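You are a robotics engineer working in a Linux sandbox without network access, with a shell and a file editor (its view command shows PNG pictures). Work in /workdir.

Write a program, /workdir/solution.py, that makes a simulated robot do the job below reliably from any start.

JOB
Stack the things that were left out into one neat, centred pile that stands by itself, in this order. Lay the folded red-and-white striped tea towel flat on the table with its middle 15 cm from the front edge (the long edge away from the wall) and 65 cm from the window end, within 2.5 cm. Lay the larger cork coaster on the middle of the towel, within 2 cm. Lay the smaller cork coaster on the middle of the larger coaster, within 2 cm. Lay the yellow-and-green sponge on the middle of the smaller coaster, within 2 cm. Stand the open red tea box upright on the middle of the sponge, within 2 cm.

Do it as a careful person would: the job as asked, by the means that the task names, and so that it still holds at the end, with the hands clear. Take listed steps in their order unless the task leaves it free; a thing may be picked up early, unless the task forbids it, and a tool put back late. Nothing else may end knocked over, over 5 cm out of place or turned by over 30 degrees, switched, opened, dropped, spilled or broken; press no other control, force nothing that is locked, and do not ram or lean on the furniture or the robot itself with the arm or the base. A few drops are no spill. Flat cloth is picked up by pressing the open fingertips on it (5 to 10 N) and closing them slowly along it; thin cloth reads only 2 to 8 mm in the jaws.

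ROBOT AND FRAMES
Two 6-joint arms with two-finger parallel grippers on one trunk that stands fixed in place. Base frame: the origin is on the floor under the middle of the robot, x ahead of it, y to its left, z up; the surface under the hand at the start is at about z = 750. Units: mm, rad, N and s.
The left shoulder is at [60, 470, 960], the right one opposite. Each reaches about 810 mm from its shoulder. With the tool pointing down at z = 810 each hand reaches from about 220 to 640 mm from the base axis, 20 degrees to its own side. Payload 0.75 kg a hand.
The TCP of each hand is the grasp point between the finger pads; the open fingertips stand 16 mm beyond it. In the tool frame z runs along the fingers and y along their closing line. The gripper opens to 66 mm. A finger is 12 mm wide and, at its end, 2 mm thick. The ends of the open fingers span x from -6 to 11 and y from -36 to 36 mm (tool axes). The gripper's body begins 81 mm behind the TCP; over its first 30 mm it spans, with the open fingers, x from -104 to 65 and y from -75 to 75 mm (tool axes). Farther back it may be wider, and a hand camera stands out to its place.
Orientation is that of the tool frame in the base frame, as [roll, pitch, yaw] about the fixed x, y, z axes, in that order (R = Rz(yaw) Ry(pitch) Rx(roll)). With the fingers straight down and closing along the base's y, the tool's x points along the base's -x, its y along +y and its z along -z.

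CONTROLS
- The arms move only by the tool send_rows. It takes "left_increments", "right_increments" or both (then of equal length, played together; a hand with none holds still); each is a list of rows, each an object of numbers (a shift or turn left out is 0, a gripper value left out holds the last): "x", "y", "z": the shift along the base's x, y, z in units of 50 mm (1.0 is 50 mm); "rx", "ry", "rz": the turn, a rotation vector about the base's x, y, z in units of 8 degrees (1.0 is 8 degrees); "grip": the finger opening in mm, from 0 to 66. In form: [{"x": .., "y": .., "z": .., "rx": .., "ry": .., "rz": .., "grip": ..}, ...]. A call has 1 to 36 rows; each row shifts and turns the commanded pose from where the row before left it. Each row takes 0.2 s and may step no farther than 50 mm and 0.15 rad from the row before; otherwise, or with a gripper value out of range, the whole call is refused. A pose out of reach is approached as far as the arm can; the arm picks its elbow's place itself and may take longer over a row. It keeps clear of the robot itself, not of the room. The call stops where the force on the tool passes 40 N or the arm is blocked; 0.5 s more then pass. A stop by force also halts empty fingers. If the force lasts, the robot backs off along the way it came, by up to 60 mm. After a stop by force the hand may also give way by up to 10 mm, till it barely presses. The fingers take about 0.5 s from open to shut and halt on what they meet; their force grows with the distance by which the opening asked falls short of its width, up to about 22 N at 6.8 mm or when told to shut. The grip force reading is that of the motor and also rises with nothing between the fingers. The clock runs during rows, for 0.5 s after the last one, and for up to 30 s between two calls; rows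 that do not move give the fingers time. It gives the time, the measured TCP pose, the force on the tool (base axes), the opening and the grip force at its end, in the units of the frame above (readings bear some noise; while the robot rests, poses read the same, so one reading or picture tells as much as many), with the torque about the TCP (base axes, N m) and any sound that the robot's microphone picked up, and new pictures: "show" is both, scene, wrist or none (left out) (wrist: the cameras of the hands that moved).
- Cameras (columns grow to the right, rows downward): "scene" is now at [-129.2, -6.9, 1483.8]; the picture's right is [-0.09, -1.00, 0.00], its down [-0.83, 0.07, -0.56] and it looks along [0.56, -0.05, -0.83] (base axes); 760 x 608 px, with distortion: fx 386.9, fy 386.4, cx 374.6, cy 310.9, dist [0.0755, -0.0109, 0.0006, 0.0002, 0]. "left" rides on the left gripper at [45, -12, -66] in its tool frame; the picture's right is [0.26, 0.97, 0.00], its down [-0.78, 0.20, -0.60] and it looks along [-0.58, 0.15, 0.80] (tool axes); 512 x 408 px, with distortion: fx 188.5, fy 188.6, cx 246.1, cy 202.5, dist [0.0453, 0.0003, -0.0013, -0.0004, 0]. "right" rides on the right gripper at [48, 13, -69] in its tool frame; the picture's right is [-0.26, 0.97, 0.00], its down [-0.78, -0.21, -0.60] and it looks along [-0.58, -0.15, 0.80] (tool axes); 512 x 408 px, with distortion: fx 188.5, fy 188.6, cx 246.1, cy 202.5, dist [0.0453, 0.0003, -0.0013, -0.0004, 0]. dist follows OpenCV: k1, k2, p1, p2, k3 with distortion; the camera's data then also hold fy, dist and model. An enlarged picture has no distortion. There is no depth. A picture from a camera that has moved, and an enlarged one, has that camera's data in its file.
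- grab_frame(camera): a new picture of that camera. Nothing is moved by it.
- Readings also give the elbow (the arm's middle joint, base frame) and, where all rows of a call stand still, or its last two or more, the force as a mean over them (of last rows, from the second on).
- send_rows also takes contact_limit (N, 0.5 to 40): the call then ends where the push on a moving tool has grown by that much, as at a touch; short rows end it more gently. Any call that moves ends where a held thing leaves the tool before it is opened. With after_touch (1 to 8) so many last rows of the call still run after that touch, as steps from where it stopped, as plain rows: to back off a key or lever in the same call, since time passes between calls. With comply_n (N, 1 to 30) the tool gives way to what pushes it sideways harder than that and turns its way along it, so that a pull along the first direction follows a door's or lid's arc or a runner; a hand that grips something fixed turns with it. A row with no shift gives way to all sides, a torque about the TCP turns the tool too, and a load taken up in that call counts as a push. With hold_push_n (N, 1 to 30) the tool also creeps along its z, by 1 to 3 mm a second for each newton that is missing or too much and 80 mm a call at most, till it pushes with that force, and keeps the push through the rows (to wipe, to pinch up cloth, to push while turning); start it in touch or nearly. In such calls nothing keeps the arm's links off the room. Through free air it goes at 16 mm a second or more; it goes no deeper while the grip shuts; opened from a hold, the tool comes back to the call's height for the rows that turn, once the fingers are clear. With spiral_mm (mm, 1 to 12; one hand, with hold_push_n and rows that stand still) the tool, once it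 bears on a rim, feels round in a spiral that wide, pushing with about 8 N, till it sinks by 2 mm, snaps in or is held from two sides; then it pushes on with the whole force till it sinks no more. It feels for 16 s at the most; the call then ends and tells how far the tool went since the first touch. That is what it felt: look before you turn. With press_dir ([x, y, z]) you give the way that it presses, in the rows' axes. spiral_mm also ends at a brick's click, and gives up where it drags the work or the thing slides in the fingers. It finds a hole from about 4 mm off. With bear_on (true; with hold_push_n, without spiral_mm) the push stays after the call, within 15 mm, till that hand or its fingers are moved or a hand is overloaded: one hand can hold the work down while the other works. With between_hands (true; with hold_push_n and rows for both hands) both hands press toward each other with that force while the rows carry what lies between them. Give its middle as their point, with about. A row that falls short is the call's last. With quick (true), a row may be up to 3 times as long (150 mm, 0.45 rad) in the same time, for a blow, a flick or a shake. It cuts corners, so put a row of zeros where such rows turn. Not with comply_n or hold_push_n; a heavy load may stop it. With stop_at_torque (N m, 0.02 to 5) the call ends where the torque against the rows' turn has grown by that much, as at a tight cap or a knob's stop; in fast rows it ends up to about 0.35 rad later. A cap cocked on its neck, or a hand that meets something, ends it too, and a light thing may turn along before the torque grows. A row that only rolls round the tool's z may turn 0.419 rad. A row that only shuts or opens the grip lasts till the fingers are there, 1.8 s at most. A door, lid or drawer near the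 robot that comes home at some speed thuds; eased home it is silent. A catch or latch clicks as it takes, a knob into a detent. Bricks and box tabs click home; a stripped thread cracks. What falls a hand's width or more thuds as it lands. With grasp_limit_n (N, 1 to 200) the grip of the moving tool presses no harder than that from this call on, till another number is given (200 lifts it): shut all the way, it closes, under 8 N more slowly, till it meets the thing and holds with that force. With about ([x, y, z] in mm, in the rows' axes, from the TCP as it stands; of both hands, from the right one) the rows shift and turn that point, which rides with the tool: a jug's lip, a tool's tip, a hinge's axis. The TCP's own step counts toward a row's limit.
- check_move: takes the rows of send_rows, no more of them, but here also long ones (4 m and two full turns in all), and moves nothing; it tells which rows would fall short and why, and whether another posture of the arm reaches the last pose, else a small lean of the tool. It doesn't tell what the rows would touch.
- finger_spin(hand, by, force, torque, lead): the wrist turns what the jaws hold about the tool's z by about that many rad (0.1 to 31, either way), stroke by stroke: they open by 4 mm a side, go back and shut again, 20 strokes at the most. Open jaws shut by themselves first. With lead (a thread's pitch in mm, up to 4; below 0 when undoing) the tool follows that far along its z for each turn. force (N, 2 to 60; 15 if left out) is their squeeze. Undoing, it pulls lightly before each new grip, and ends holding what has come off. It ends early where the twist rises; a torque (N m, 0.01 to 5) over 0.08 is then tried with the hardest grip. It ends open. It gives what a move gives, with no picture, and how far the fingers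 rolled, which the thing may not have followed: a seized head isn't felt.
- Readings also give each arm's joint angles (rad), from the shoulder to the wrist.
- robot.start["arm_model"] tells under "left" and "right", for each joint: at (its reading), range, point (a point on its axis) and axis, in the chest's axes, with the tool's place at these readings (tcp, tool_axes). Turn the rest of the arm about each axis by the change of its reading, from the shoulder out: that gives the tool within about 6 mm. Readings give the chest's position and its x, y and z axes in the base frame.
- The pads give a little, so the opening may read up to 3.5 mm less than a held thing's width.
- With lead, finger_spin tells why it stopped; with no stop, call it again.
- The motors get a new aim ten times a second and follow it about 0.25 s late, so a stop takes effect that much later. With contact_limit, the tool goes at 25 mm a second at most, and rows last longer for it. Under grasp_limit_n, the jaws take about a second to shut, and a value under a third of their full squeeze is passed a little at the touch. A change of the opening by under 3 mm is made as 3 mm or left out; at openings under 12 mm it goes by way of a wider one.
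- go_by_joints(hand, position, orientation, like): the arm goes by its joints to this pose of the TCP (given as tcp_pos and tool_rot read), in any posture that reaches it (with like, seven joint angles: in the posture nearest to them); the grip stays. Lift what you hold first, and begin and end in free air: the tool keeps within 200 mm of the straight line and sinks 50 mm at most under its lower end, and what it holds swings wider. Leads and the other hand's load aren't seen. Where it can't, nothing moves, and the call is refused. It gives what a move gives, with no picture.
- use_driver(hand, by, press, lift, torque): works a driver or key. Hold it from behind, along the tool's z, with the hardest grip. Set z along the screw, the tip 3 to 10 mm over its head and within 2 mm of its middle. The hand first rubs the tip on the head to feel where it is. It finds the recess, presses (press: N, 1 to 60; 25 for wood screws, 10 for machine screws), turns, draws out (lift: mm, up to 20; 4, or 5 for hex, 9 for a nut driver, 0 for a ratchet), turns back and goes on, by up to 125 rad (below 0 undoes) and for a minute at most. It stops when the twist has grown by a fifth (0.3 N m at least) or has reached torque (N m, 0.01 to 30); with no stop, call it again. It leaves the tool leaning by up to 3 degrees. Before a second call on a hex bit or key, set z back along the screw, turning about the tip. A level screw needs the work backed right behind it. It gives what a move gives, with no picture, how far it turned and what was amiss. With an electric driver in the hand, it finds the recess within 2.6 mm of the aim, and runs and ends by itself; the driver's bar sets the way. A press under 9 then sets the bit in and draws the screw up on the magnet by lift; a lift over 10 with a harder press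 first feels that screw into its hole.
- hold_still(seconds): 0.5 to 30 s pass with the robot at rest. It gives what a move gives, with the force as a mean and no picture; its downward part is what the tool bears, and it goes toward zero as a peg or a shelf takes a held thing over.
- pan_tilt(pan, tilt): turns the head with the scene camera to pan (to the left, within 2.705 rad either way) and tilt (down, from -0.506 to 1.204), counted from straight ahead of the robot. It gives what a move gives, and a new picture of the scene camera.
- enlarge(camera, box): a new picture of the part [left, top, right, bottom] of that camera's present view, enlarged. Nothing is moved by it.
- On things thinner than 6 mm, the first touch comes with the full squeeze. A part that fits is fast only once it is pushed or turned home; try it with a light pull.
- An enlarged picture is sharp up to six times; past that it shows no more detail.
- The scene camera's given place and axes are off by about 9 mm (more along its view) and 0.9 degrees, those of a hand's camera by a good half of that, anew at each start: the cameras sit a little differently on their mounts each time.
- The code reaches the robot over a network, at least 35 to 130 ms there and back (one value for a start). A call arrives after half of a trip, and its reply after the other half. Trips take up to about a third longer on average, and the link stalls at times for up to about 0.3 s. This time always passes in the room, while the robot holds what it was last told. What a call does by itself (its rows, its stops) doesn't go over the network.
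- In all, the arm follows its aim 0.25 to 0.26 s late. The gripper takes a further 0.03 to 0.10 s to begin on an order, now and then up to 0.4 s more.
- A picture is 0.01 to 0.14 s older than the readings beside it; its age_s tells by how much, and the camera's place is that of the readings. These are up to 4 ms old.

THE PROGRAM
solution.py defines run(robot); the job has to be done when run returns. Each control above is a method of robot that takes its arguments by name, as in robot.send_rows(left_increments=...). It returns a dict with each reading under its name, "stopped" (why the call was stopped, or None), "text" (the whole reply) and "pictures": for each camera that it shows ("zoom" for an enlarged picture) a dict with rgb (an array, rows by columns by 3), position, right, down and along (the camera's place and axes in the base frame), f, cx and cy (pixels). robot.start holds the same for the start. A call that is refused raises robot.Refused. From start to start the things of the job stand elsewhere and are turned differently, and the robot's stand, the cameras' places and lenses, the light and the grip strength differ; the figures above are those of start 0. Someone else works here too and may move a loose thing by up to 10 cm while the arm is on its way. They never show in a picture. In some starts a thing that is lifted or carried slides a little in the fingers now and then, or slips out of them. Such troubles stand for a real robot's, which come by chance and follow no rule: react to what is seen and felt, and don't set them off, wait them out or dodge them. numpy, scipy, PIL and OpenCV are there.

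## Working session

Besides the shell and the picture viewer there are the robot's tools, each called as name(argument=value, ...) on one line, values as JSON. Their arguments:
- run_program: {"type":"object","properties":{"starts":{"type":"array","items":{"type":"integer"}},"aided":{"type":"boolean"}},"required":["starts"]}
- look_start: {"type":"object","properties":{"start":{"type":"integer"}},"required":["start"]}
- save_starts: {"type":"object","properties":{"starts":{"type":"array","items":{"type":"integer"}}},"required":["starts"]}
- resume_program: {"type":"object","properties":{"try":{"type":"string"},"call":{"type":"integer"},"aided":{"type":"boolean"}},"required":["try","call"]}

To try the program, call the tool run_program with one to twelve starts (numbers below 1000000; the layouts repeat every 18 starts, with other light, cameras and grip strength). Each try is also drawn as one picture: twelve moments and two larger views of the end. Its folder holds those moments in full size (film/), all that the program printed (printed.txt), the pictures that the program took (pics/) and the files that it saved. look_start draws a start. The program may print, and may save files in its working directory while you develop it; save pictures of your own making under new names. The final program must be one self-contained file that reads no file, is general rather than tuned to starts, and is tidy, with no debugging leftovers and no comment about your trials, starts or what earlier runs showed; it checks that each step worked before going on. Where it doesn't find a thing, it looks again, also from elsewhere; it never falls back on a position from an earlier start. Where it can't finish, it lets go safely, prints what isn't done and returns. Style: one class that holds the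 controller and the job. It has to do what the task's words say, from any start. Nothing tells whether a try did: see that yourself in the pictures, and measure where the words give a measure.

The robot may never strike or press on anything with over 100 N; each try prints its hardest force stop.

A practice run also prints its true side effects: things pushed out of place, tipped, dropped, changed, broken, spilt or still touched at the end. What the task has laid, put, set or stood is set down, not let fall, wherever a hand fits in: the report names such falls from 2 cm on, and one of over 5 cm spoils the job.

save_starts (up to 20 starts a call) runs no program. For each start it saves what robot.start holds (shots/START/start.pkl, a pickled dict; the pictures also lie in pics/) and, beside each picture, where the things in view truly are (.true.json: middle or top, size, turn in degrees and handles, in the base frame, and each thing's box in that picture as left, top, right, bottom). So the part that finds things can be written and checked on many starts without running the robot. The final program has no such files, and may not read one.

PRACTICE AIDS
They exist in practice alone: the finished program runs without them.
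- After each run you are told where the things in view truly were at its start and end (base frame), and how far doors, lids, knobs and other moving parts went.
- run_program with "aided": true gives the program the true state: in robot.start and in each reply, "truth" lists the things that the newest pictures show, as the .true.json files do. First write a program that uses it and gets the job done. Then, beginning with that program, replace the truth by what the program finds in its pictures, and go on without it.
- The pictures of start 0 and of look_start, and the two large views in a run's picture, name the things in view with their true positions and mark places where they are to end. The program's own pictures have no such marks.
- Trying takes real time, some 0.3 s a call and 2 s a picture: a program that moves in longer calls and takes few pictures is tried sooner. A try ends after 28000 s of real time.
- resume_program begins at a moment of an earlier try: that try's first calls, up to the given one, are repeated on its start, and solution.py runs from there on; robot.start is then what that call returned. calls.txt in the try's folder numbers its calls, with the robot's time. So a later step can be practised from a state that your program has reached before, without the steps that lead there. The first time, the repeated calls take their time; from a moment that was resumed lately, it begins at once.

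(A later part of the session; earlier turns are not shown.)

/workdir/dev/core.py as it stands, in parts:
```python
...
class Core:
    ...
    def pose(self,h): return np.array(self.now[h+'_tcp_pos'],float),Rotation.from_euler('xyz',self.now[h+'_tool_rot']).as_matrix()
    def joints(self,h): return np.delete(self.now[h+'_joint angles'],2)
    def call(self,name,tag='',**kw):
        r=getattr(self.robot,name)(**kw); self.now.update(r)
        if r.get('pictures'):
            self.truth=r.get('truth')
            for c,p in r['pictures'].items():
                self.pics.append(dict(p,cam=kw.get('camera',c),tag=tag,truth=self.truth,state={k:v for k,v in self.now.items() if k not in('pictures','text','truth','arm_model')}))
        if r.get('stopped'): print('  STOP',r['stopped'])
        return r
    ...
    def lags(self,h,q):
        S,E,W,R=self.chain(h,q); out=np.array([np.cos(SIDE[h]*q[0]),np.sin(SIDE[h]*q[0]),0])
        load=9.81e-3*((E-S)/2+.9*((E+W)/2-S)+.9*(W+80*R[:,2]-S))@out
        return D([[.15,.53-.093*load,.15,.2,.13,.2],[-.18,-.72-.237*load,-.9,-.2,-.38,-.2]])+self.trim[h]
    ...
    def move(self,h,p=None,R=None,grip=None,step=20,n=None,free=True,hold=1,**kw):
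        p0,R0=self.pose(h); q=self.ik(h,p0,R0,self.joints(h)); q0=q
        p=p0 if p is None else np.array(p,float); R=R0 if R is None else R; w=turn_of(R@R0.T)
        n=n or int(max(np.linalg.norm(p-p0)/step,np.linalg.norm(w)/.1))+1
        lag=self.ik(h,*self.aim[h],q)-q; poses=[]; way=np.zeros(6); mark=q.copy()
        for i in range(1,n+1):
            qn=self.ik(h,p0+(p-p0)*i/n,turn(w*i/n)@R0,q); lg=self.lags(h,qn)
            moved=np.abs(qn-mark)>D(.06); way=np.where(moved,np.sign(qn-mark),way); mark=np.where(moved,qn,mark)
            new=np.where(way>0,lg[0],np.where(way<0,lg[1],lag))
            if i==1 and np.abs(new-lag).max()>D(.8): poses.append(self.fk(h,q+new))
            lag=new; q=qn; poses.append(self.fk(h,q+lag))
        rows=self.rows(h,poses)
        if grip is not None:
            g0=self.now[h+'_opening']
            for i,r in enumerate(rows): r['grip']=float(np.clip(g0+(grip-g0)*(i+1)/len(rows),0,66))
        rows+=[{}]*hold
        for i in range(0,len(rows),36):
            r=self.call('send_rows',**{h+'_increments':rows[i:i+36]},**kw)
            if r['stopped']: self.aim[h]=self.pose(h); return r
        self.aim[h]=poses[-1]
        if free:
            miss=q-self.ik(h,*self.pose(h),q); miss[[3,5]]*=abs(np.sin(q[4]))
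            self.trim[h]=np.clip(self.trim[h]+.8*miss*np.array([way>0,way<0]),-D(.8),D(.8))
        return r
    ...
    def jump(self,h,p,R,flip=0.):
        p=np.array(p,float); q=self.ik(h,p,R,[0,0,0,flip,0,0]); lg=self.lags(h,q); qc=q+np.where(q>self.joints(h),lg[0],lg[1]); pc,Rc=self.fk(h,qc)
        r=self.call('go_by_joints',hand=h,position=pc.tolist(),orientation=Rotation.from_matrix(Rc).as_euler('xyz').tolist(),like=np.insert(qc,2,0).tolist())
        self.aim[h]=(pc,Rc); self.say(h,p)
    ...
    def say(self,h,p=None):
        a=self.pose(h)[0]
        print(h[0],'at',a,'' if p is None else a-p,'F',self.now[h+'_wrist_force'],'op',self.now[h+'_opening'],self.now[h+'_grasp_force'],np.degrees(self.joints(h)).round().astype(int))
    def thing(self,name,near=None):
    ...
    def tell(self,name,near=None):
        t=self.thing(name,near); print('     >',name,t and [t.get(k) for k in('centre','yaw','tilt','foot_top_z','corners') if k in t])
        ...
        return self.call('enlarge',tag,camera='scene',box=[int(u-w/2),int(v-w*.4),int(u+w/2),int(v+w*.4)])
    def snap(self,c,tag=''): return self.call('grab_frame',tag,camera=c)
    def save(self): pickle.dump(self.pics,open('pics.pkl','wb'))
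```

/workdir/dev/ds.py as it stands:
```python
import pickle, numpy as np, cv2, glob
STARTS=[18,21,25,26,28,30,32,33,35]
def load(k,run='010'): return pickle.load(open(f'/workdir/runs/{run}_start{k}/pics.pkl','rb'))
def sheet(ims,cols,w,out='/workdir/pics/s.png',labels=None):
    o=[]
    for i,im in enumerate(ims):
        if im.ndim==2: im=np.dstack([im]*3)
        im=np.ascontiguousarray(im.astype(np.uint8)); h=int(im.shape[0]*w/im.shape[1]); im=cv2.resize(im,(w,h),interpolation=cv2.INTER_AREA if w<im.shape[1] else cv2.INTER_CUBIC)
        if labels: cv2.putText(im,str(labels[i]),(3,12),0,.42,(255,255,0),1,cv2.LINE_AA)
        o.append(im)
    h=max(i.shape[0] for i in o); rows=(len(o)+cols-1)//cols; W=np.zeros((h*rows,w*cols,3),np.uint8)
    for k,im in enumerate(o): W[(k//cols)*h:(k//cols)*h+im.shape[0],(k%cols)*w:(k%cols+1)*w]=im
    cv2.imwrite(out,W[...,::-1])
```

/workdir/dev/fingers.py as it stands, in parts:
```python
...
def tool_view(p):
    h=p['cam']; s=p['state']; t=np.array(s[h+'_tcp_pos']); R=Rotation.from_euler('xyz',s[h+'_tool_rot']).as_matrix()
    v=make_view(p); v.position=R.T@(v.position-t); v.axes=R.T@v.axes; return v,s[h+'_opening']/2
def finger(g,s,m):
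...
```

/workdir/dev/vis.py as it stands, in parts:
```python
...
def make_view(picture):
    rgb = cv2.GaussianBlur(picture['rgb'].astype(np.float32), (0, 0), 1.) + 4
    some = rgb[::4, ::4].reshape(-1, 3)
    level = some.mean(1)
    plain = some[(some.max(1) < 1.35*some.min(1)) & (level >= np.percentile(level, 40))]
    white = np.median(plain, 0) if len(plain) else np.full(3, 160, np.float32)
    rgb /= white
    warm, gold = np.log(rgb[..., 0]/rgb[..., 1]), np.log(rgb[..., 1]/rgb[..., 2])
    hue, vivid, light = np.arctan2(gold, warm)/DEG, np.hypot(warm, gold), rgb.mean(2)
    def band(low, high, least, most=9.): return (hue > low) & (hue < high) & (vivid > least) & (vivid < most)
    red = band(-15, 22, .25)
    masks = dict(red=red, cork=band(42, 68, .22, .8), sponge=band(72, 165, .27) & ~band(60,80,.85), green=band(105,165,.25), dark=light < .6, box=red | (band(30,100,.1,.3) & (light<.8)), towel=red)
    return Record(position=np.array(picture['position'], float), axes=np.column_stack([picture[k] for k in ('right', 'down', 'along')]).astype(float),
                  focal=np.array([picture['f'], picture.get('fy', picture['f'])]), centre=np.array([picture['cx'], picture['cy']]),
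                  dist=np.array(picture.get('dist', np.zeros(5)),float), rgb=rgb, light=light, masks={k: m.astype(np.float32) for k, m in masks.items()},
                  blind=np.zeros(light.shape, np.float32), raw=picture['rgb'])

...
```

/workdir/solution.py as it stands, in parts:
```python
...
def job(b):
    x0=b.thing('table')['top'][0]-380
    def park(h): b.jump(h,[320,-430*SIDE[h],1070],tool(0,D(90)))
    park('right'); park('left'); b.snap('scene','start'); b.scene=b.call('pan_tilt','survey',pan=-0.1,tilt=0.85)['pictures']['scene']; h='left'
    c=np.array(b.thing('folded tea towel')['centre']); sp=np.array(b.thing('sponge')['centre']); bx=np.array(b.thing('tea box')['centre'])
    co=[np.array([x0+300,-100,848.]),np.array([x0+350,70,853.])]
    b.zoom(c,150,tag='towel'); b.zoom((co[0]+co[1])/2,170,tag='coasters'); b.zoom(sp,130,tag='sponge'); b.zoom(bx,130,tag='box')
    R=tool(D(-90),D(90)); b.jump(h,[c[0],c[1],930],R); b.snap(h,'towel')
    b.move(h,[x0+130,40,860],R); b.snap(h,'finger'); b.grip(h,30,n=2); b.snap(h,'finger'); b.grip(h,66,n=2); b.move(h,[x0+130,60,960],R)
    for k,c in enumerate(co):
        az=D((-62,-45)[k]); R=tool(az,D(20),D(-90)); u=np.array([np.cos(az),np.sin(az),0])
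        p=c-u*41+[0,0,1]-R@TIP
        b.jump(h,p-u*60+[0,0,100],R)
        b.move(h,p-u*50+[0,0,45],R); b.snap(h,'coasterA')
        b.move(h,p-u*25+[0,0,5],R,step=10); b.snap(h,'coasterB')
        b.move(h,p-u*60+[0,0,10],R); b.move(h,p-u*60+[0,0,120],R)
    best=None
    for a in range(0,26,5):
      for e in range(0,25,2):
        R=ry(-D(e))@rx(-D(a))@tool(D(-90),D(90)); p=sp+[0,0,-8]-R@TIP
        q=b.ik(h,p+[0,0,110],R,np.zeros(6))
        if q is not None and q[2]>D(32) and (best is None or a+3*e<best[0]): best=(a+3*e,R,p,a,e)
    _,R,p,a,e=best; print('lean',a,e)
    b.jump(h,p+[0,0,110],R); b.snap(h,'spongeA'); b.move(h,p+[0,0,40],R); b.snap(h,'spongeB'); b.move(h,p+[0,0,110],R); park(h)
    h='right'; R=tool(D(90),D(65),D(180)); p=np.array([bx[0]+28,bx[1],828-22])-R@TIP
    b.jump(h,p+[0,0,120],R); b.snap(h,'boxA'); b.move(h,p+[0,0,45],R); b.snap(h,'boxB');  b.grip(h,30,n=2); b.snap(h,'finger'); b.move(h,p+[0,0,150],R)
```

View /workdir/pics/s.png

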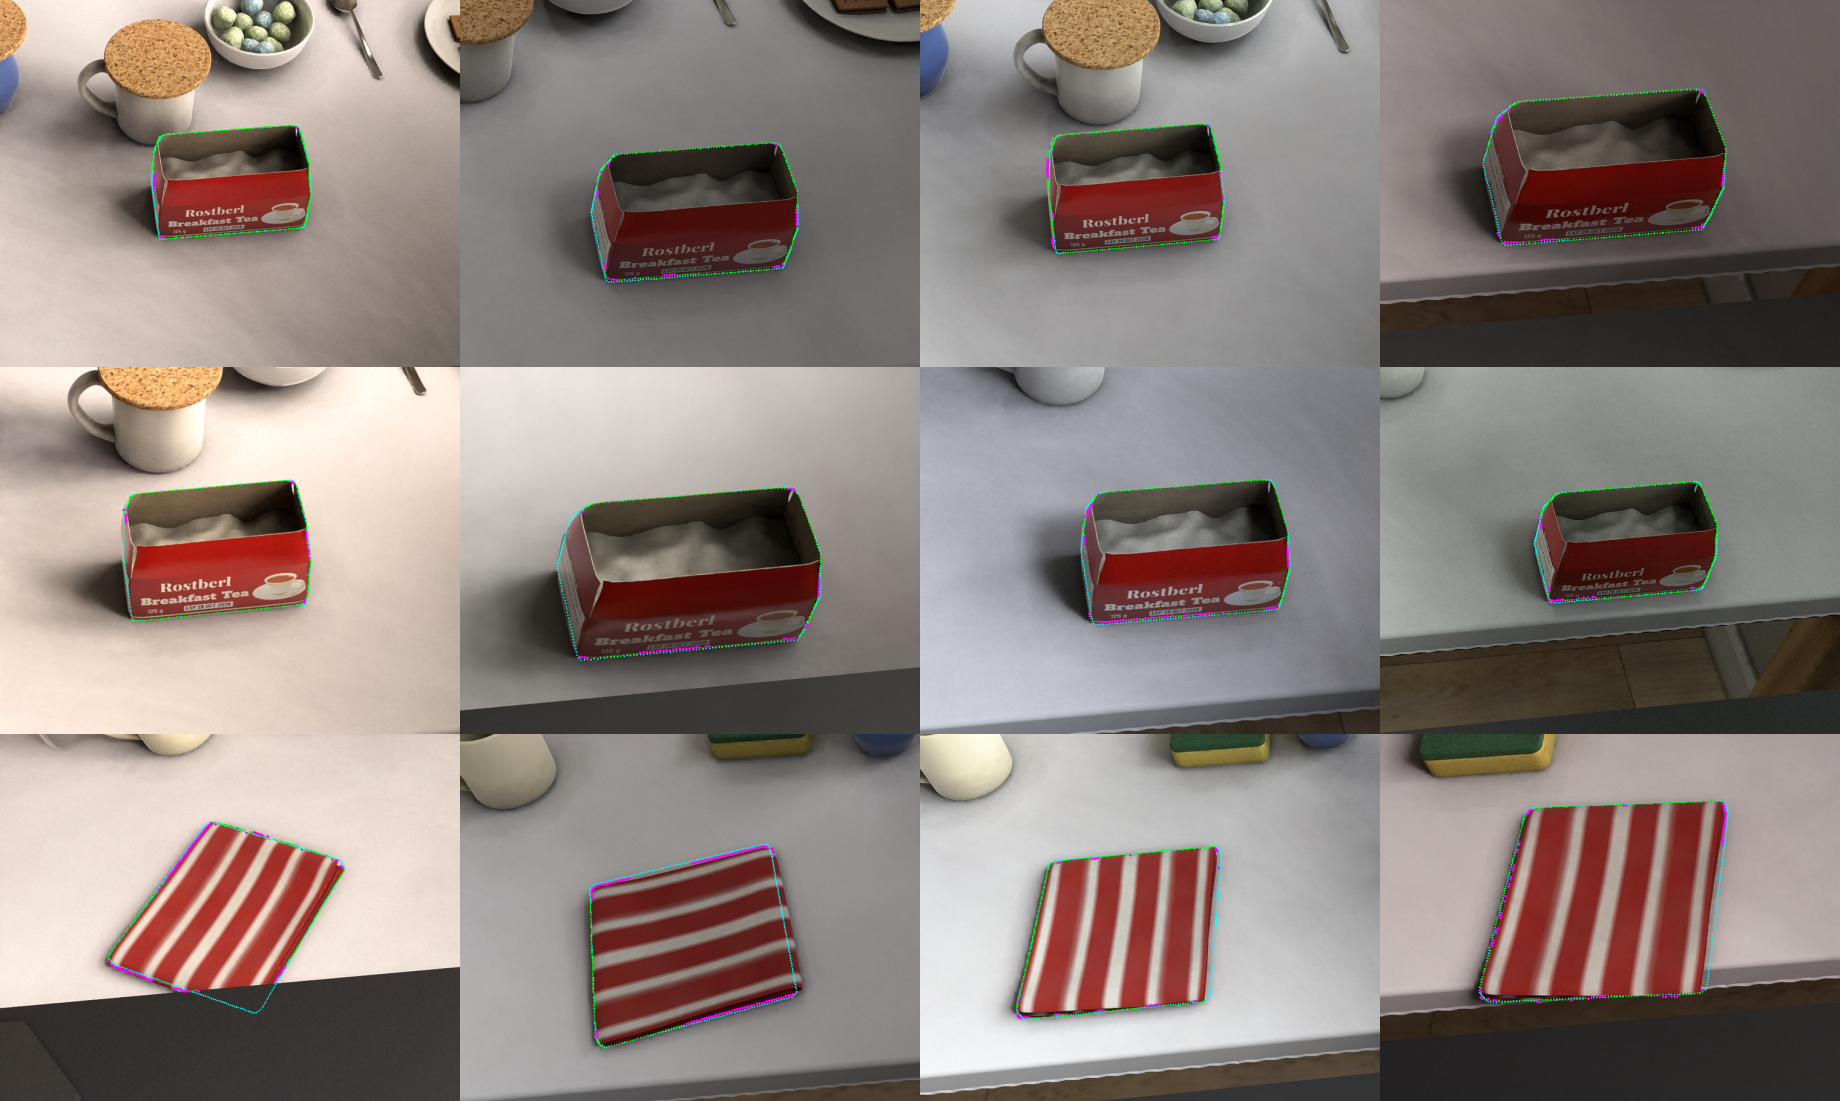

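```bash
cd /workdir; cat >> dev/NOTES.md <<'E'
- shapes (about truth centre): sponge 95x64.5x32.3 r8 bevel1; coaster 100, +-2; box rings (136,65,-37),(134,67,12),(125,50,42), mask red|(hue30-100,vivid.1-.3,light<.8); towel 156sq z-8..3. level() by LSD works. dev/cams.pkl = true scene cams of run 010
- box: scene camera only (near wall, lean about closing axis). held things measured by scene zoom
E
cat > dev/final.py <<'E'
"""Stacks the tea towel, the two coasters, the sponge and the tea box into one centred pile.

Things are found by their colours and located by fitting their outlines. The scene camera
measures the table, whatever is carried and the pile; the left hand's camera guides the
close grasps. Lengths are in mm.
"""
from types import SimpleNamespace as Record

import cv2
import numpy as np
from scipy.spatial.transform import Rotation

DEG = np.pi / 180
AHEAD, LEFT, UP = np.eye(3)


# ---------------------------------------------------------------- geometry

def turn(vector):
    return Rotation.from_rotvec(vector).as_matrix()


def turn_of(rot):
    return Rotation.from_matrix(rot).as_rotvec()


def unit(vector):
    return vector / np.linalg.norm(vector)


def onto(a, b):
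    """The smallest turn that takes the unit vector a to b."""
    axis = np.cross(a, b)
    return turn(axis * np.arctan2(np.linalg.norm(axis), a @ b) / (np.linalg.norm(axis) + 1e-12))


def heading(angle):
    return np.array([np.cos(angle), np.sin(angle), 0.])


def bearing(vector):
    return np.arctan2(vector[1], vector[0])


def wrap(angle, period):
    return (angle + period / 2) % period - period / 2


def apart(a, b):
    return np.linalg.norm((a - b)[:2])


def at_height(point, z):
    return np.array([point[0], point[1], z])


def tool(azimuth, pitch, roll=0.):
    """Tool orientation with the fingers along the azimuth and pitched below the horizontal."""
    return turn(UP * azimuth) @ turn(LEFT * pitch) @ turn(AHEAD * roll) @ TOOL_AXES


def slab(length, width, corner, *heights):
    """Points of a rectangle with round corners, at each of the heights."""
    count = 48 if 2 * corner >= width else 16
    ring = heading(0)[:2] @ turn(np.outer(np.arange(.5, count) * 2 * np.pi / count, UP))[:, :2, :2]
    ring = ring * corner + np.sign(ring) * [length / 2 - corner, width / 2 - corner]
    return np.vstack([np.c_[ring, np.full(count, z)] for z in heights])


def grid(centre, span, step):
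    axes = [c + np.arange(-(s // step), s // step + 1) * step for c, s in zip(centre, span)]
    return np.stack(np.meshgrid(*axes), -1).reshape(-1, 3)


# ---------------------------------------------------------------- the robot

SIDE = {'left': -1, 'right': 1}
SHOULDER = {'left': np.array([60., 470., 960.]), 'right': np.array([60., -470., 960.])}
UPPER_ARM, UPPER_BEND, FOREARM, HAND = 305.85, .19595, 300., 199.7
TOOL_AXES = np.array([[0., 0., 1.], [0., 1., 0.], [-1., 0., 0.]])
TIP = np.array([2.5, 0., 16.])
OPEN = 66.
HAND_PARTS = [slab(60, 150, 5, -81, -111), slab(70, 80, 5, -111, -210),
              slab(74, 50, 5, -81, -140) - 67 * AHEAD, slab(30, 50, 5, -55, -100) + 50 * AHEAD]


def fingers(opening, length):
    """The last part of both fingers as wedges, in the tool frame."""
    end = np.array([[-2.5, .2, 16], [7.5, .2, 16], [-1.5, 2.2, 16], [7.5, 2.2, 16]])
    flare = np.array([[-12.8, 3.3, -36], [7.2, 3.3, -36], [-8.8, 15.4, -36], [7.2, 15.4, -36]]) / 36
    wedge = np.vstack([end, end + flare * length]) + LEFT * opening / 2
    return [wedge, wedge * [1, -1, 1]]


def chain(hand, q):
    """Elbow, wrist and tool orientation at the joint angles q."""
    side = SIDE[hand]
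    swivel = turn(UP * side * q[0])
    elbow = SHOULDER[hand] + swivel @ turn(LEFT * (q[1] + UPPER_BEND))[:, 2] * UPPER_ARM
    forearm = swivel @ turn(LEFT * (q[1] + q[2] - np.pi / 2))
    rot = forearm @ Rotation.from_euler('XYX', [side * q[3], q[4], side * q[5]]).as_matrix() @ TOOL_AXES
    return elbow, elbow + forearm[:, 0] * FOREARM, rot


def pose_at(hand, q):
    _, wrist, rot = chain(hand, q)
    return wrist + HAND * rot[:, 2], rot


def stretch(hand, tcp, rot):
    """How far the wrist is from the shoulder, as a share of the arm's length."""
    return np.linalg.norm(tcp - HAND * rot[:, 2] - SHOULDER[hand]) / (UPPER_ARM + FOREARM)


def joints_for(hand, tcp, rot, forearm_roll=0.):
    """Joint angles for a pose, in the wrist posture nearest to the given roll of the forearm."""
    if not .1 < stretch(hand, tcp, rot) < .9997:
        raise RuntimeError('a pose is out of reach')
    side, wrist = SIDE[hand], tcp - HAND * rot[:, 2] - SHOULDER[hand]
    span = np.linalg.norm(wrist)
    rise, swivel = np.arcsin(wrist[2] / span), bearing(wrist)
    lean = np.pi / 2 - rise - UPPER_BEND - np.arccos(
        (UPPER_ARM**2 + span**2 - FOREARM**2) / (2 * UPPER_ARM * span))
    dip = np.arccos((FOREARM**2 + span**2 - UPPER_ARM**2) / (2 * FOREARM * span)) - rise
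    rest = (turn(UP * swivel) @ turn(LEFT * dip)).T @ rot @ TOOL_AXES.T
    postures = [np.array([side * swivel, lean, dip - lean + np.pi / 2,
                          side * np.arctan2(k * rest[1, 0], -k * rest[2, 0]),
                          k * np.arccos(np.clip(rest[0, 0], -1, 1)),
                          side * np.arctan2(k * rest[0, 1], k * rest[0, 2])]) for k in (1, -1)]
    return min(postures, key=lambda q: abs(q[3] - forearm_roll))


def friction_lags(hand, q):
    """How far each joint trails its command, going up (first row) and going down."""
    elbow, wrist, rot = chain(hand, q)
    masses = [(1., (SHOULDER[hand] + elbow) / 2), (.9, (elbow + wrist) / 2), (.9, wrist + 80 * rot[:, 2])]
    load = 9.81e-3 * sum(m * (p - SHOULDER[hand]) for m, p in masses) @ heading(SIDE[hand] * q[0])
    return DEG * np.array([[.15, .53 - .093 * load, .15, .2, .13, .2],
                           [-.18, -.72 - .237 * load, -.9, -.2, -.38, -.2]])


# ---------------------------------------------------------------- the things

TABLE = 750.
FROM_FRONT, FROM_WINDOW = 150., 650.

# shape: convex body about the middle; half: half the height; period: turn that leaves it alike;
# bridge: widest gap in its colour; slack: how far its real outline strays from the shape.
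TOWEL = Record(name='tea towel', colour='red', shape=slab(156, 156, 6, -8, 3), half=8.5,
               period=90 * DEG, bridge=18, slack=3.)
COASTER = Record(name='coaster', colour='cork', shape=slab(100, 100, 50, -2, 2), half=3.,
                 period=0., bridge=3, slack=1.)
SPONGE = Record(name='sponge', colour='sponge', half=16., period=180 * DEG, bridge=3, slack=1.2,
                shape=np.vstack([slab(95, 64.5, 8, -14, 14), slab(93, 62.5, 8, -16, 16)]))
BOX = Record(name='tea box', colour='carton', half=39., period=180 * DEG, bridge=9, slack=2.5,
             shape=np.vstack([slab(136, 65, 3, -37), slab(134, 67, 3, 12), slab(125, 50, 3, 42)]))


# ---------------------------------------------------------------- pictures

def make_view(picture):
    """A picture with its camera, white-balanced and sorted into the things' colours."""
    rgb = cv2.GaussianBlur(picture['rgb'].astype(np.float32), (0, 0), 1.) + 4
    some = rgb[::4, ::4].reshape(-1, 3)
    plain = some[(some.max(1) < 1.35 * some.min(1)) & (some.sum(1) >= np.percentile(some.sum(1), 40))]
    rgb /= np.median(plain, 0) if len(plain) else some.mean()
    warm, gold = np.log(rgb[..., 0] / rgb[..., 1]), np.log(rgb[..., 1] / rgb[..., 2])
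    hue, vivid, light = np.arctan2(gold, warm) / DEG, np.hypot(warm, gold), rgb.mean(2)

    def band(low, high, least, most=9.):
        return (hue > low) & (hue < high) & (vivid > least) & (vivid < most)

    red = band(-15, 22, .25)
    colours = dict(red=red, cork=band(42, 68, .22, .8), finger=(light < .6) & (vivid < .25),
                   sponge=band(72, 165, .27) & ~band(60, 80, .85),
                   carton=red | band(30, 100, .1, .3) & (light < .8))
    return Record(position=np.array(picture['position'], float),
                  axes=np.column_stack([picture[k] for k in ('right', 'down', 'along')]),
                  focal=np.array([picture['f'], picture.get('fy', picture['f'])]),
                  centre=np.array([picture['cx'], picture['cy']]),
                  dist=np.array(picture.get('dist', np.zeros(5)), float),
                  raw=picture['rgb'], rgb=rgb, colours=colours, blind=np.zeros_like(light))


def flatten(view, points):
    local = (points - view.position) @ view.axes
    return local[..., :2] / np.maximum(local[..., 2:], 5)


def project(view, points):
    x, y = np.moveaxis(np.clip(flatten(view, points), -2.5, 2.5), -1, 0)
    k1, k2, p1, p2, _ = view.dist
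    r = x * x + y * y
    k = 1 + k1 * r + k2 * r * r
    return view.centre + view.focal * np.stack([x * k + 2 * p1 * x * y + p2 * (r + 2 * x * x),
                                                y * k + 2 * p2 * x * y + p1 * (r + 2 * y * y)], -1)


def rays(view, pixels):
    flat = ((pixels - view.centre) / view.focal).reshape(-1, 1, 2)
    flat = cv2.undistortPoints(flat, np.eye(3), view.dist)[:, 0]
    return np.c_[flat, np.ones(len(flat))] @ view.axes.T


def scale_at(view, point):
    """Pixels per mm."""
    return view.focal[0] / max((point - view.position) @ view.axes[:, 2], 40)


def sample(image, pixels, outside=0):
    return cv2.remap(image, pixels.astype(np.float32), None, cv2.INTER_LINEAR, borderValue=outside)


def outline(view, points, gap=2.):
    """Evenly spread spots on a convex body's silhouette, their pixels and outward normals."""
    ring = points[cv2.convexHull(flatten(view, points).astype(np.float32), returnPoints=False)[:, 0]]
    ring = np.vstack([ring, ring[:1]])
    way = np.r_[0, np.cumsum(np.linalg.norm(np.diff(ring, axis=0), axis=1))]
    marks = np.arange(gap / 2, way[-1] - .1, gap)
    spots, ahead = (np.column_stack([np.interp(marks + d, way, c) for c in ring.T]) for d in (0, .05))
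    pixels = project(view, spots)
    along = project(view, ahead) - pixels
    return spots, pixels, along[:, ::-1] * [1, -1] / (np.linalg.norm(along, axis=1, keepdims=True) + 1e-9)


def blank_out(view, points, margin):
    """Marks what lies behind a convex body, and a margin of pixels round it, as not seen."""
    polygon = [np.int32(outline(view, points)[1])]
    cv2.fillPoly(view.blind, polygon, 1)
    cv2.polylines(view.blind, polygon, True, 1, int(2 * margin) + 1)


def trace(view, mask, pixels, normals, reach):
    """How far along each normal the mask ends, whether it does, and whether the spot is seen."""
    steps = np.arange(-reach - 4, reach + 5)
    lines = pixels[:, None] + steps[:, None] * normals[:, None]
    inside, blind = (np.lib.stride_tricks.sliding_window_view(a, 9, axis=1)
                     for a in (sample(mask, lines), sample(view.blind, lines, 1)))
    fall, clear = inside @ np.sign(np.arange(4, -5, -1)) / 4, blind.max(-1) < .5
    rgb = sample(view.rgb, lines)
    contrast = np.linalg.norm(rgb[:, 5:-3] - rgb[:, 3:-5], axis=-1)
    score = clear * (fall > .45) * fall * contrast
    best = np.argmax(score * np.exp(-.7 * (steps[4:-4] / reach)**2), 1)
    peak = (np.abs(np.arange(2 * reach + 1) - best[:, None]) <= 1) * contrast**3
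    return peak @ steps[4:-4] / (peak.sum(1) + 1e-12), score.max(1) > .02, clear[:, reach]


def fit(view, mask, parts, at, rot, spread, twist, slack, gap=2.):
    """Shifts and turns convex parts until their silhouettes lie on the mask's edges.

    spread (mm) and twist (degrees) tell how well the given pose is known about each axis.
    The result's share is how much of the outline was matched, its support how much of what
    could be seen.
    """
    prior = np.r_[spread * np.ones(3), twist * np.ones(3) * DEG]**-2
    first_at, first_rot = at, rot
    scale = scale_at(view, at)
    allowed = max(2., slack * scale)
    for reach in np.maximum(scale * np.array([12, 12, 8, 8, 5, 5, 3, 3, 2, 2]), 2 * allowed).astype(int):
        outlines = [outline(view, at + part @ rot.T, gap) for part in parts]
        spots, pixels, normals = map(np.vstack, zip(*outlines))
        offset, found, seen = trace(view, mask, pixels, normals, reach)
        if found.sum() < 10:
            return Record(at=at, rot=rot, support=0., share=0.)
        spots, pixels, normals, offset = spots[found], pixels[found], normals[found], offset[found]
        slope = np.column_stack([((project(view, spots + .1 * axis) - pixels) * normals).sum(1) / .1
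                                 for axis in np.eye(3)])
        slope = np.c_[slope, np.cross(spots - at, slope)]
        pull, step = prior * np.r_[first_at - at, turn_of(first_rot @ rot.T)], np.zeros(6)
        for width in np.maximum(reach / np.array([1, 2, 3, 3]), allowed):
            weighted = slope.T * gap / 2 / allowed**2 / (1 + ((offset - slope @ step) / width)**2)**2
            step = np.linalg.solve(weighted @ slope + np.diag(prior), weighted @ offset + pull)
        at, rot = at + step[:3], turn(step[3:]) @ rot
    matched = np.sum(np.abs(offset - slope @ step) < allowed)
    return Record(at=at, rot=rot, support=matched / np.sum(seen | found), share=matched / len(seen))


def locate(view, kind, places, rots, spread, twist, count=1):
    """Fits of a thing, best first, begun from those of the poses that its colour fills best."""
    middle = places.mean(0)
    size = int(kind.bridge * scale_at(view, middle)) | 1
    mask = cv2.morphologyEx(view.colours[kind.colour].astype(np.float32), cv2.MORPH_CLOSE, np.ones((size, size)))
    hopeful = np.where(view.blind > 0, .4, mask).astype(np.float32)
    scores = []
    for rot in rots:
        rim = outline(view, middle + kind.shape @ rot.T, 12.)[0] - middle
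        core, inner, outer = (sample(hopeful, project(view, places[:, None] + k * rim), .4).mean(1)
                              for k in (.5, .85, 1.15))
        scores.append(core / 2 + inner - outer)
    best, scores, fits = np.argmax(scores, 0), np.max(scores, 0), []
    while len(fits) < count and scores.max() > .35:
        i = scores.argmax()
        fits.append(fit(view, mask, [kind.shape], places[i], rots[best[i]], spread, twist, kind.slack))
        scores[np.linalg.norm(places - places[i], axis=1) < 70] = 0
    return sorted(fits, key=lambda found: -found.share)


def level(view):
    """The turn of the camera that makes the room's straight edges run along the base's axes."""
    ends = cv2.createLineSegmentDetector().detect(cv2.cvtColor(view.raw, cv2.COLOR_RGB2GRAY))[0].reshape(-1, 4)
    length = np.linalg.norm(ends[:, :2] - ends[:, 2:], axis=1)
    ends, length = ends[length > 25], length[length > 25]
    planes = np.cross(rays(view, ends[:, :2]), rays(view, ends[:, 2:]))
    planes /= np.linalg.norm(planes, axis=1, keepdims=True)
    fix = np.zeros(3)
    for width in DEG * np.array([1.5, 1.5, 1, 1, .6, .6, .4, .4]):
        normals = planes @ turn(fix).T
        axes = np.eye(3)[np.abs(normals).argmin(1)]
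        miss, slope = (normals * axes).sum(1), np.cross(normals, axes)
        weighted = slope.T * (np.minimum(length, 150) / 30)**2 / (1 + (miss / width)**2)**2
        fix = fix - np.linalg.solve(weighted @ slope + np.eye(3), weighted @ miss + fix)
    return turn(fix)


def table_edge(view, origin, outward, near, far, half_length):
    """The first long straight edge where the light top ends: its distance and outward normal."""
    steps, along = np.arange(near, far, 1.5), np.linspace(-half_length, half_length, 61)
    slants = [turn(UP * angle) @ outward for angle in np.arange(-4, 4.1, .5) * DEG]
    wide = int(np.ceil(1. / scale_at(view, origin + outward * near)))
    shade, drops = np.log(view.rgb[..., 2]), []
    for normal in slants:
        pixels = project(view, origin + steps[:, None] * normal + along[:, None, None] * np.cross(UP, normal))
        values, clear = sample(shade, pixels), sample(view.blind, pixels, 1) == 0
        usable = clear[:, :-2 * wide] & clear[:, 2 * wide:] & (values[:, :-2 * wide] > -.8)
        drop = np.clip(values[:, :-2 * wide] - values[:, 2 * wide:], -.8, .8)
        drops.append((usable * drop).sum(0) / np.maximum(usable.sum(0), 15))
    drops = np.array(drops)
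    strong = np.flatnonzero(drops.max(0) > .25)
    if not len(strong):
        return None
    drops = drops[:, strong[0]:strong[0] + 12]
    slant, step = np.unravel_index(drops.argmax(), drops.shape)
    return steps[strong[0] + step + wide], slants[slant]


# ---------------------------------------------------------------- controller and job

class PileJob:
    """Drives the two soft arms and builds the pile.

    Places of things are kept as the scene camera sees them; adding self.offset gives them as
    the arms read them. Hand poses are those of the middle between the fingertips.
    """

    def __init__(self, robot):
        self.robot = robot
        self.state = dict(robot.start)
        self.aim = {hand: self.tcp(hand) for hand in SIDE}
        self.trim = {hand: np.zeros((2, 6)) for hand in SIDE}
        self.skew = {hand: np.eye(3) for hand in SIDE}
        self.head_turn, self.head_shift, self.offset = np.eye(3), np.zeros(3), np.zeros(3)
        self.scene = self.mount = self.goal = self.holder = None
        self.pile = []

    # ------------------------------------------------------------ moving

    def call(self, control, **arguments):
        reply = getattr(self.robot, control)(**arguments)
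        self.state.update(reply)
        return reply

    def tcp(self, hand):
        return (np.array(self.state[hand + '_tcp_pos'], float),
                Rotation.from_euler('xyz', self.state[hand + '_tool_rot']).as_matrix())

    def joints(self, hand):
        return np.delete(self.state[hand + '_joint angles'], 2)

    def opening(self, hand):
        return self.state[hand + '_opening']

    def pose(self, hand):
        """The fingertips' place and the hand's orientation, with the skew that its camera saw."""
        tcp, rot = self.tcp(hand)
        rot = self.skew[hand] @ rot
        return tcp + rot @ TIP, rot

    def as_read(self, hand, tip, rot):
        return tip - rot @ TIP, self.skew[hand].T @ rot

    def play(self, hand, rows, **options):
        for i in range(0, len(rows), 36):
            stopped = self.call('send_rows', **{hand + '_increments': rows[i:i + 36]}, **options)['stopped']
            if stopped:
                self.aim[hand] = self.tcp(hand)
                raise RuntimeError('the %s arm was stopped (%s)' % (hand, stopped))

    def move(self, hand, tip, rot=None, step=20., count=None, grip=None, free=True, **options):
        """A straight move, with each joint's command set ahead by what it trails.

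        A free move, which touches nothing, also trims the model of these lags.
        """
        end, end_rot = self.as_read(hand, tip, self.pose(hand)[1] if rot is None else rot)
        start, start_rot = self.tcp(hand)
        swing = turn_of(end_rot @ start_rot.T)
        count = count or int(max(np.linalg.norm(end - start) / step, np.linalg.norm(swing) / .1)) + 1
        q = mark = joints_for(hand, start, start_rot, self.joints(hand)[3])
        lag, way, commands = joints_for(hand, *self.aim[hand], q[3]) - q, np.zeros(6), []
        for share in np.arange(1, count + 1) / count:
            ahead = joints_for(hand, start + (end - start) * share, turn(swing * share) @ start_rot, q[3])
            moved = np.abs(ahead - mark) > .06 * DEG
            way, mark = np.where(moved, np.sign(ahead - mark), way), np.where(moved, ahead, mark)
            new_lag = np.select([way > 0, way < 0], list(friction_lags(hand, ahead) + self.trim[hand]), lag)
            if not commands and np.abs(new_lag - lag).max() > .8 * DEG:
                commands.append(pose_at(hand, q + new_lag))
            q, lag = ahead, new_lag
            commands.append(pose_at(hand, q + lag))
        rows = []
        for (here, here_rot), (there, there_rot) in zip([self.aim[hand]] + commands, commands):
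            shift, spin = there - here, turn_of(there_rot @ here_rot.T)
            parts = int(max(np.linalg.norm(shift) / 48, np.linalg.norm(spin) / .145)) + 1
            values = (np.r_[shift / 50, spin / (8 * DEG)] / parts).tolist()
            rows += [dict(zip(('x', 'y', 'z', 'rx', 'ry', 'rz'), values)) for _ in range(parts)]
        if grip is not None:
            for row, width in zip(rows, np.linspace(self.opening(hand), grip, len(rows) + 1)[1:]):
                row['grip'] = float(np.clip(width, 0, OPEN))
        self.play(hand, rows + [{}], **options)
        self.aim[hand] = commands[-1]
        if free:
            miss = q - joints_for(hand, *self.tcp(hand), q[3])
            miss[[3, 5]] *= abs(np.sin(q[4]))
            self.trim[hand] = np.clip(self.trim[hand] + .8 * miss * [way > 0, way < 0], -.8 * DEG, .8 * DEG)

    def settle(self, hand, tip, rot, within=1.5, step=15.):
        for _ in range(4):
            self.move(hand, tip, rot, step)
            if np.linalg.norm(self.pose(hand)[0] - tip) < within:
                break

    def swing_to(self, hand, tip, rot):
        """Goes by the joints, high above the table; this also sets the command anew."""
        self.skew[hand] = np.eye(3)
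        q = joints_for(hand, *self.as_read(hand, tip, rot))
        q = q + np.where(q > self.joints(hand), *friction_lags(hand, q))
        tcp, rot = pose_at(hand, q)
        reply = self.call('go_by_joints', hand=hand, position=tcp.tolist(), like=np.insert(q, 2, 0).tolist(),
                          orientation=Rotation.from_matrix(rot).as_euler('xyz').tolist())
        self.aim[hand] = self.tcp(hand) if reply['stopped'] else (tcp, rot)
        if reply['stopped']:
            raise RuntimeError('the %s arm was stopped (%s)' % (hand, reply['stopped']))

    def grip(self, hand, width, count=1, wait=3, **options):
        widths = np.linspace(self.opening(hand), width, count + 1)[1:].clip(0, OPEN)
        self.play(hand, [{'grip': float(w)} for w in widths] + [{}] * wait, **options)

    def rise(self, hand, height=960.):
        tip = self.pose(hand)[0]
        if tip[2] < height - 30:
            self.move(hand, at_height(tip, height), step=25., free=False)

    def park(self, hand):
        """Takes the hand up and aside, out of the scene camera's way."""
        place = np.array([320., -430. * SIDE[hand], 1055.])
        if np.linalg.norm(self.pose(hand)[0] - place) > 40:
            self.rise(hand)
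            self.swing_to(hand, place, tool(0, 90 * DEG))

    # ------------------------------------------------------------ looking

    def scene_view(self, picture):
        view = make_view(picture)
        view.position, view.axes = view.position + self.head_shift, self.head_turn @ view.axes
        for hand in SIDE:
            tip, rot = self.pose(hand)
            for part in fingers(self.opening(hand), 90) + HAND_PARTS:
                blank_out(view, tip - self.offset + (part - TIP) @ rot.T, 5 * scale_at(view, tip))
        return view

    def survey(self):
        self.scene = self.scene_view(self.call('grab_frame', camera='scene')['pictures']['scene'])

    def close_up(self, point, radius=150.):
        height, width = self.scene.blind.shape
        half = max(radius * scale_at(self.scene, point), width / 12) * np.array([1, height / width])
        middle = np.clip(project(self.scene, point), half, [width, height] - half)
        box = np.r_[middle - half, middle + half].astype(int).tolist()
        return self.scene_view(self.call('enlarge', camera='scene', box=box)['pictures']['zoom'])

    def hand_view(self):
        """A picture of the left hand's camera, whose place is first found from the fingers in it."""
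        view = make_view(self.call('grab_frame', camera='left')['pictures']['left'])
        tcp, rot = self.tcp('left')
        view.position, view.axes = self.mount or (rot.T @ (view.position - tcp), rot.T @ view.axes)
        if self.mount is None:
            seen = Record(at=np.zeros(3), rot=np.eye(3))
            for _ in range(2):
                seen = fit(view, view.colours['finger'].astype(np.float32), fingers(self.opening('left'), 30),
                           seen.at, np.eye(3), 6., .3, .5, gap=1.)
            view.position, view.axes = seen.rot.T @ (view.position - seen.at), seen.rot.T @ view.axes
            if seen.share > .45:
                self.mount = view.position, view.axes
        for finger in fingers(self.opening('left'), 60):
            blank_out(view, finger, 3 if self.mount else 12)
        rot = self.skew['left'] @ rot
        view.position, view.axes = tcp + rot @ view.position, rot @ view.axes
        return view

    def hand_look(self, kind, at, rot, span):
        """Where the hand's camera sees a thing that lies flat; its seeming tilt is the hand's skew."""
        view = self.hand_view()
        fits = locate(view, kind, grid(at, [span, span, span / 2], span / 7), [rot], 15., [3., 3., 6.])
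        if not fits or fits[0].support < .6 or fits[0].share < .3:
            raise RuntimeError('the %s is not where it was' % kind.name)
        seen, tcp = fits[0], self.tcp('left')[0]
        fix = onto(seen.rot[:, 2], UP)
        self.skew['left'] = fix @ self.skew['left']
        view.position, view.axes = tcp + fix @ (view.position - tcp), fix @ view.axes
        return Record(at=tcp + fix @ (seen.at - tcp), rot=fix @ seen.rot, view=view)

    def measure(self, kind, at, rot, span=30., rise=.5, tilt=.2, least=.35):
        """Where the scene camera sees a thing near a pose, or None; rise and tilt are its freedom."""
        rots = [turn(UP * angle) @ rot for angle in DEG * np.array([0, -10, 10] if kind.period else [0])]
        fits = locate(self.close_up(at), kind, grid(at, [span, span, 0], 4.), rots, [20., 20., rise], [tilt, tilt, 10.])
        return fits[0] if fits and fits[0].share > least else None

    def find_all(self, kind, count=1, height=None, rise=.5):
        """Searches the whole table for things of a kind."""
        self.survey()
        places = grid([480., 0., height or TABLE + kind.half], [330., 580., 0.], 10.)
        rots = [turn(UP * angle) for angle in np.arange(0, kind.period + 1e-3, 15 * DEG)]
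        found = []
        for rough in locate(self.scene, kind, places, rots, [20., 20., rise], [.2, .2, 10.], count + 3):
            if len(found) < count and rough.share > .3:
                seen = self.measure(kind, rough.at, rough.rot, 12., rise, least=.5)
                if seen and all(apart(seen.at, other.at) > 20 for other in found):
                    found.append(seen)
        return found

    def find(self, kind, **options):
        for _ in range(2):
            found = self.find_all(kind, **options)
            if found:
                return found[0]
            for hand in SIDE:
                self.park(hand)
        raise RuntimeError('the %s is not to be seen' % kind.name)

    def calibrate_head(self):
        """Levels the scene camera by the room's edges and takes its height from the sponge's size."""
        self.call('pan_tilt', pan=-.1, tilt=.85)
        self.survey()
        self.head_turn = level(self.scene)
        for sponge in self.find_all(SPONGE, rise=12.):
            self.head_shift = UP * (TABLE + SPONGE.half - sponge.at[2])

    # ------------------------------------------------------------ towel

    def find_goal(self, towel):
        """The towel's place, from the window end (scene camera) and the front edge (hand camera)."""
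        foot = at_height(towel.at, TABLE)
        window = table_edge(self.scene, foot + 250 * AHEAD, -LEFT, 350, 1400, 280)
        for shift in ([20, 30, 240], [60, -10, 280], [0, 60, 200]):
            self.swing_to('left', foot + shift, tool(-90 * DEG, 90 * DEG))
            seen = self.hand_look(TOWEL, towel.at, towel.rot, 42.)
            blank_out(seen.view, seen.at + TOWEL.shape @ seen.rot.T, 6)
            front = table_edge(seen.view, seen.at - UP * TOWEL.half, -AHEAD, 10, 400, 250)
            if window and front:
                goal = foot + 250 * AHEAD * 0
                to_window = window[0] + (250 * AHEAD) @ window[1]
                normals = np.array([window[1], turn(-90 * DEG * UP) @ window[1]])[:, :2]
                return goal + np.r_[np.linalg.solve(normals, [to_window - FROM_WINDOW, front[0] - FROM_FRONT]), 0]
        raise RuntimeError("the table's edges are not to be seen")

    def slide(self, kind, seen, goal, square):
        """Presses the open fingertips on a flat thing and slides it to the goal."""
        spin = -wrap(bearing(seen.rot[:, 0]), kind.period) if square else 0.
        rot = tool(-45 * DEG - spin / 2, 90 * DEG)
        self.rise('left')
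        self.swing_to('left', seen.at + self.offset + 160 * UP, rot)
        self.move('left', seen.at + self.offset + (kind.half + 22) * UP, rot, grip=OPEN)
        again = self.measure(kind, seen.at, seen.rot, least=.25)
        if not again or apart(again.at, seen.at) > 10:
            raise RuntimeError('the %s is not where it was' % kind.name)
        before = self.tcp('left')[0]
        self.play('left', [{}] * 10, hold_push_n=6)
        self.aim['left'] = self.aim['left'][0] + self.tcp('left')[0] - before, self.aim['left'][1]
        for _ in range(4):
            shift = at_height(goal - seen.at, 0)
            tip, rot = self.pose('left')
            self.move('left', tip + shift, turn(UP * spin) @ rot, step=10., free=False, hold_push_n=6)
            seen = self.measure(kind, seen.at + at_height(self.pose('left')[0] - tip, 0),
                                turn(UP * spin) @ seen.rot, least=.25)
            if not seen or apart(seen.at, goal) < 4:
                break
            spin = 0.
        self.rise('left')

    def lay_towel(self):
        towel = self.find(TOWEL)
        if self.goal is None:
            self.goal = self.find_goal(towel)
        for _ in range(3):
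            if apart(towel.at, self.goal) < 9:
                return towel
            self.slide(TOWEL, towel, self.goal, square=True)
            self.park('left')
            towel = self.measure(TOWEL, at_height(self.goal, towel.at[2]), np.eye(3)) or self.find(TOWEL)
        raise RuntimeError('the towel does not come to its place')

    # ------------------------------------------------------------ carrying

    def take_up(self, hand, seen):
        """Notes how a thing sits in the hand."""
        tip, rot = self.pose(hand)
        self.holder = hand
        return Record(at=rot.T @ (seen.at + self.offset - tip), rot=rot.T @ seen.rot)

    def carry(self, hand, held, at, rot, **options):
        """Brings the held thing's middle to a place, with the hand in the given orientation."""
        self.move(hand, at + self.offset - rot @ held.at, rot, **options)

    def watch(self, hand, kind, held, rise=8., tilt=6.):
        """How the thing sits in the hand now, as far as the scene camera can tell."""
        tip, rot = self.pose(hand)
        seen = self.measure(kind, tip - self.offset + rot @ held.at, rot @ held.rot, 28., rise, tilt, least=.3)
        return self.take_up(hand, seen) if seen else held

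    def lower(self, hand, kind, held, rot, target, normal, gaps, azimuth=None):
        """Lowers the held thing on to the target, a point on the pile's top, correcting as it goes."""
        for gap in gaps:
            rot = onto((rot @ held.rot)[:, 2], normal) @ rot
            if azimuth is not None:
                rot = turn(UP * wrap(azimuth - bearing((rot @ held.rot)[:, 0]), kind.period)) @ rot
            depth = -(kind.shape @ (rot @ held.rot)[2]).min()
            tip = target + self.offset + (depth + gap) * UP - rot @ held.at
            if gap <= 0:
                self.move(hand, tip, rot, step=4., free=False)
            else:
                self.settle(hand, tip, rot, 2.5)
                held = self.watch(hand, kind, held, *((8., 6.) if gap == gaps[0] else (2., 2.)))
        return held

    def top(self):
        kind, seen = self.pile[-1]
        return seen.at + UP * kind.half

    # ------------------------------------------------------------ coasters

    def pinch_coaster(self, coaster):
        """Takes a raised coaster by its overhanging rim, with the fingers nearly level."""
        azimuth = bearing(coaster.at - SHOULDER['left']) - 13 * DEG
        rot, inward = tool(azimuth, 20 * DEG, -90 * DEG), heading(azimuth)
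        at = coaster.at + self.offset
        self.rise('left')
        self.swing_to('left', at - 110 * inward + 110 * UP, rot)
        for back, up, span in ((100, 45, 35.), (72, 10, 14.), (58, 3, 10.)):
            self.settle('left', at - back * inward + up * UP, rot, 3., step=12.)
            at = self.hand_look(COASTER, at, np.eye(3), span).at
        self.offset = at - coaster.at
        self.settle('left', at - 41.5 * inward + .5 * UP, rot, step=6.)
        self.grip('left', 0, count=14, grasp_limit_n=200)
        held = self.take_up('left', Record(at=coaster.at, rot=np.eye(3)))
        self.move('left', self.pose('left')[0] + 50 * UP, rot, step=8., free=False)
        if self.opening('left') < 2:
            raise RuntimeError('the coaster is not in the fingers')
        return Record(at=TIP * 0 + 41.5 * UP, rot=rot.T @ onto(UP, rot[:, 1] * np.sign(rot[2, 1])))

    def lay_coaster(self, coaster):
        held = self.pinch_coaster(coaster)
        inward = heading(-50 * DEG)
        rot = tool(-50 * DEG, 24 * DEG, -90 * DEG)
        normal = turn(24 * DEG * np.cross(UP, inward)) @ UP
        target = self.top() + 2 * inward
        self.carry('left', held, at_height(target, self.pose('left')[0][2] - 20), rot, step=15.)
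        self.lower('left', COASTER, held, rot, target, normal, (70, 14, -3))
        tip, rot = self.pose('left')
        self.move('left', tip + 6 * inward, rot, count=15, grip=60, free=False)
        self.holder = None
        self.move('left', tip - 25 * inward + 3 * UP, rot, step=5., free=False)
        self.move('left', tip - 40 * inward + 150 * UP, rot, grip=OPEN)
        self.park('left')
        return self.measure(COASTER, self.top() + COASTER.half * UP, np.eye(3))

    # ------------------------------------------------------------ sponge

    def take_sponge(self, sponge):
        """Takes the sponge, which is as wide as the open jaws.

        The near finger goes down beside it and nudges it along; the far one then just clears it.
        """
        def frame(seen):
            along = heading(wrap(bearing(seen.rot[:, 0]) - 90 * DEG, 180 * DEG) + 90 * DEG)
            return seen.at + SPONGE.half * UP, along, np.cross(along, UP)

        def hand_rot(roll):
            return turn(-along * roll) @ tool(bearing(-along), 82 * DEG)

        def near_finger(roll, inside, depth):
            rot = hand_rot(roll)
            return top + (inside - 33) * across - depth * UP + 33 * (turn(-along * roll) @ across), rot

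        top, along, across = frame(sponge)
        top = top + self.offset
        roll = next((r for r in np.arange(3, 25) * DEG if all(
            stretch('left', *self.as_read('left', top + shift, hand_rot(r))) < .975
            for shift in (10 * across - 15 * UP, 60 * UP))), 25 * DEG)
        tilted = roll + 13 * DEG
        self.rise('left')
        self.swing_to('left', top + 160 * UP, hand_rot(tilted))
        self.grip('left', OPEN, wait=0)
        for depth, span in ((-50, 35.), (-14, 14.), (-5, 10.)):
            self.settle('left', *near_finger(tilted, -6, depth), 2.)
            seen = self.hand_look(SPONGE, top - SPONGE.half * UP, turn(UP * bearing(along)), span)
            top, along, across = frame(seen)
        self.offset = seen.at - sponge.at
        self.settle('left', *near_finger(tilted, -6, 8), 2., step=5.)
        self.move('left', *near_finger(tilted, 2, 8), step=3., free=False)
        self.hand_view()
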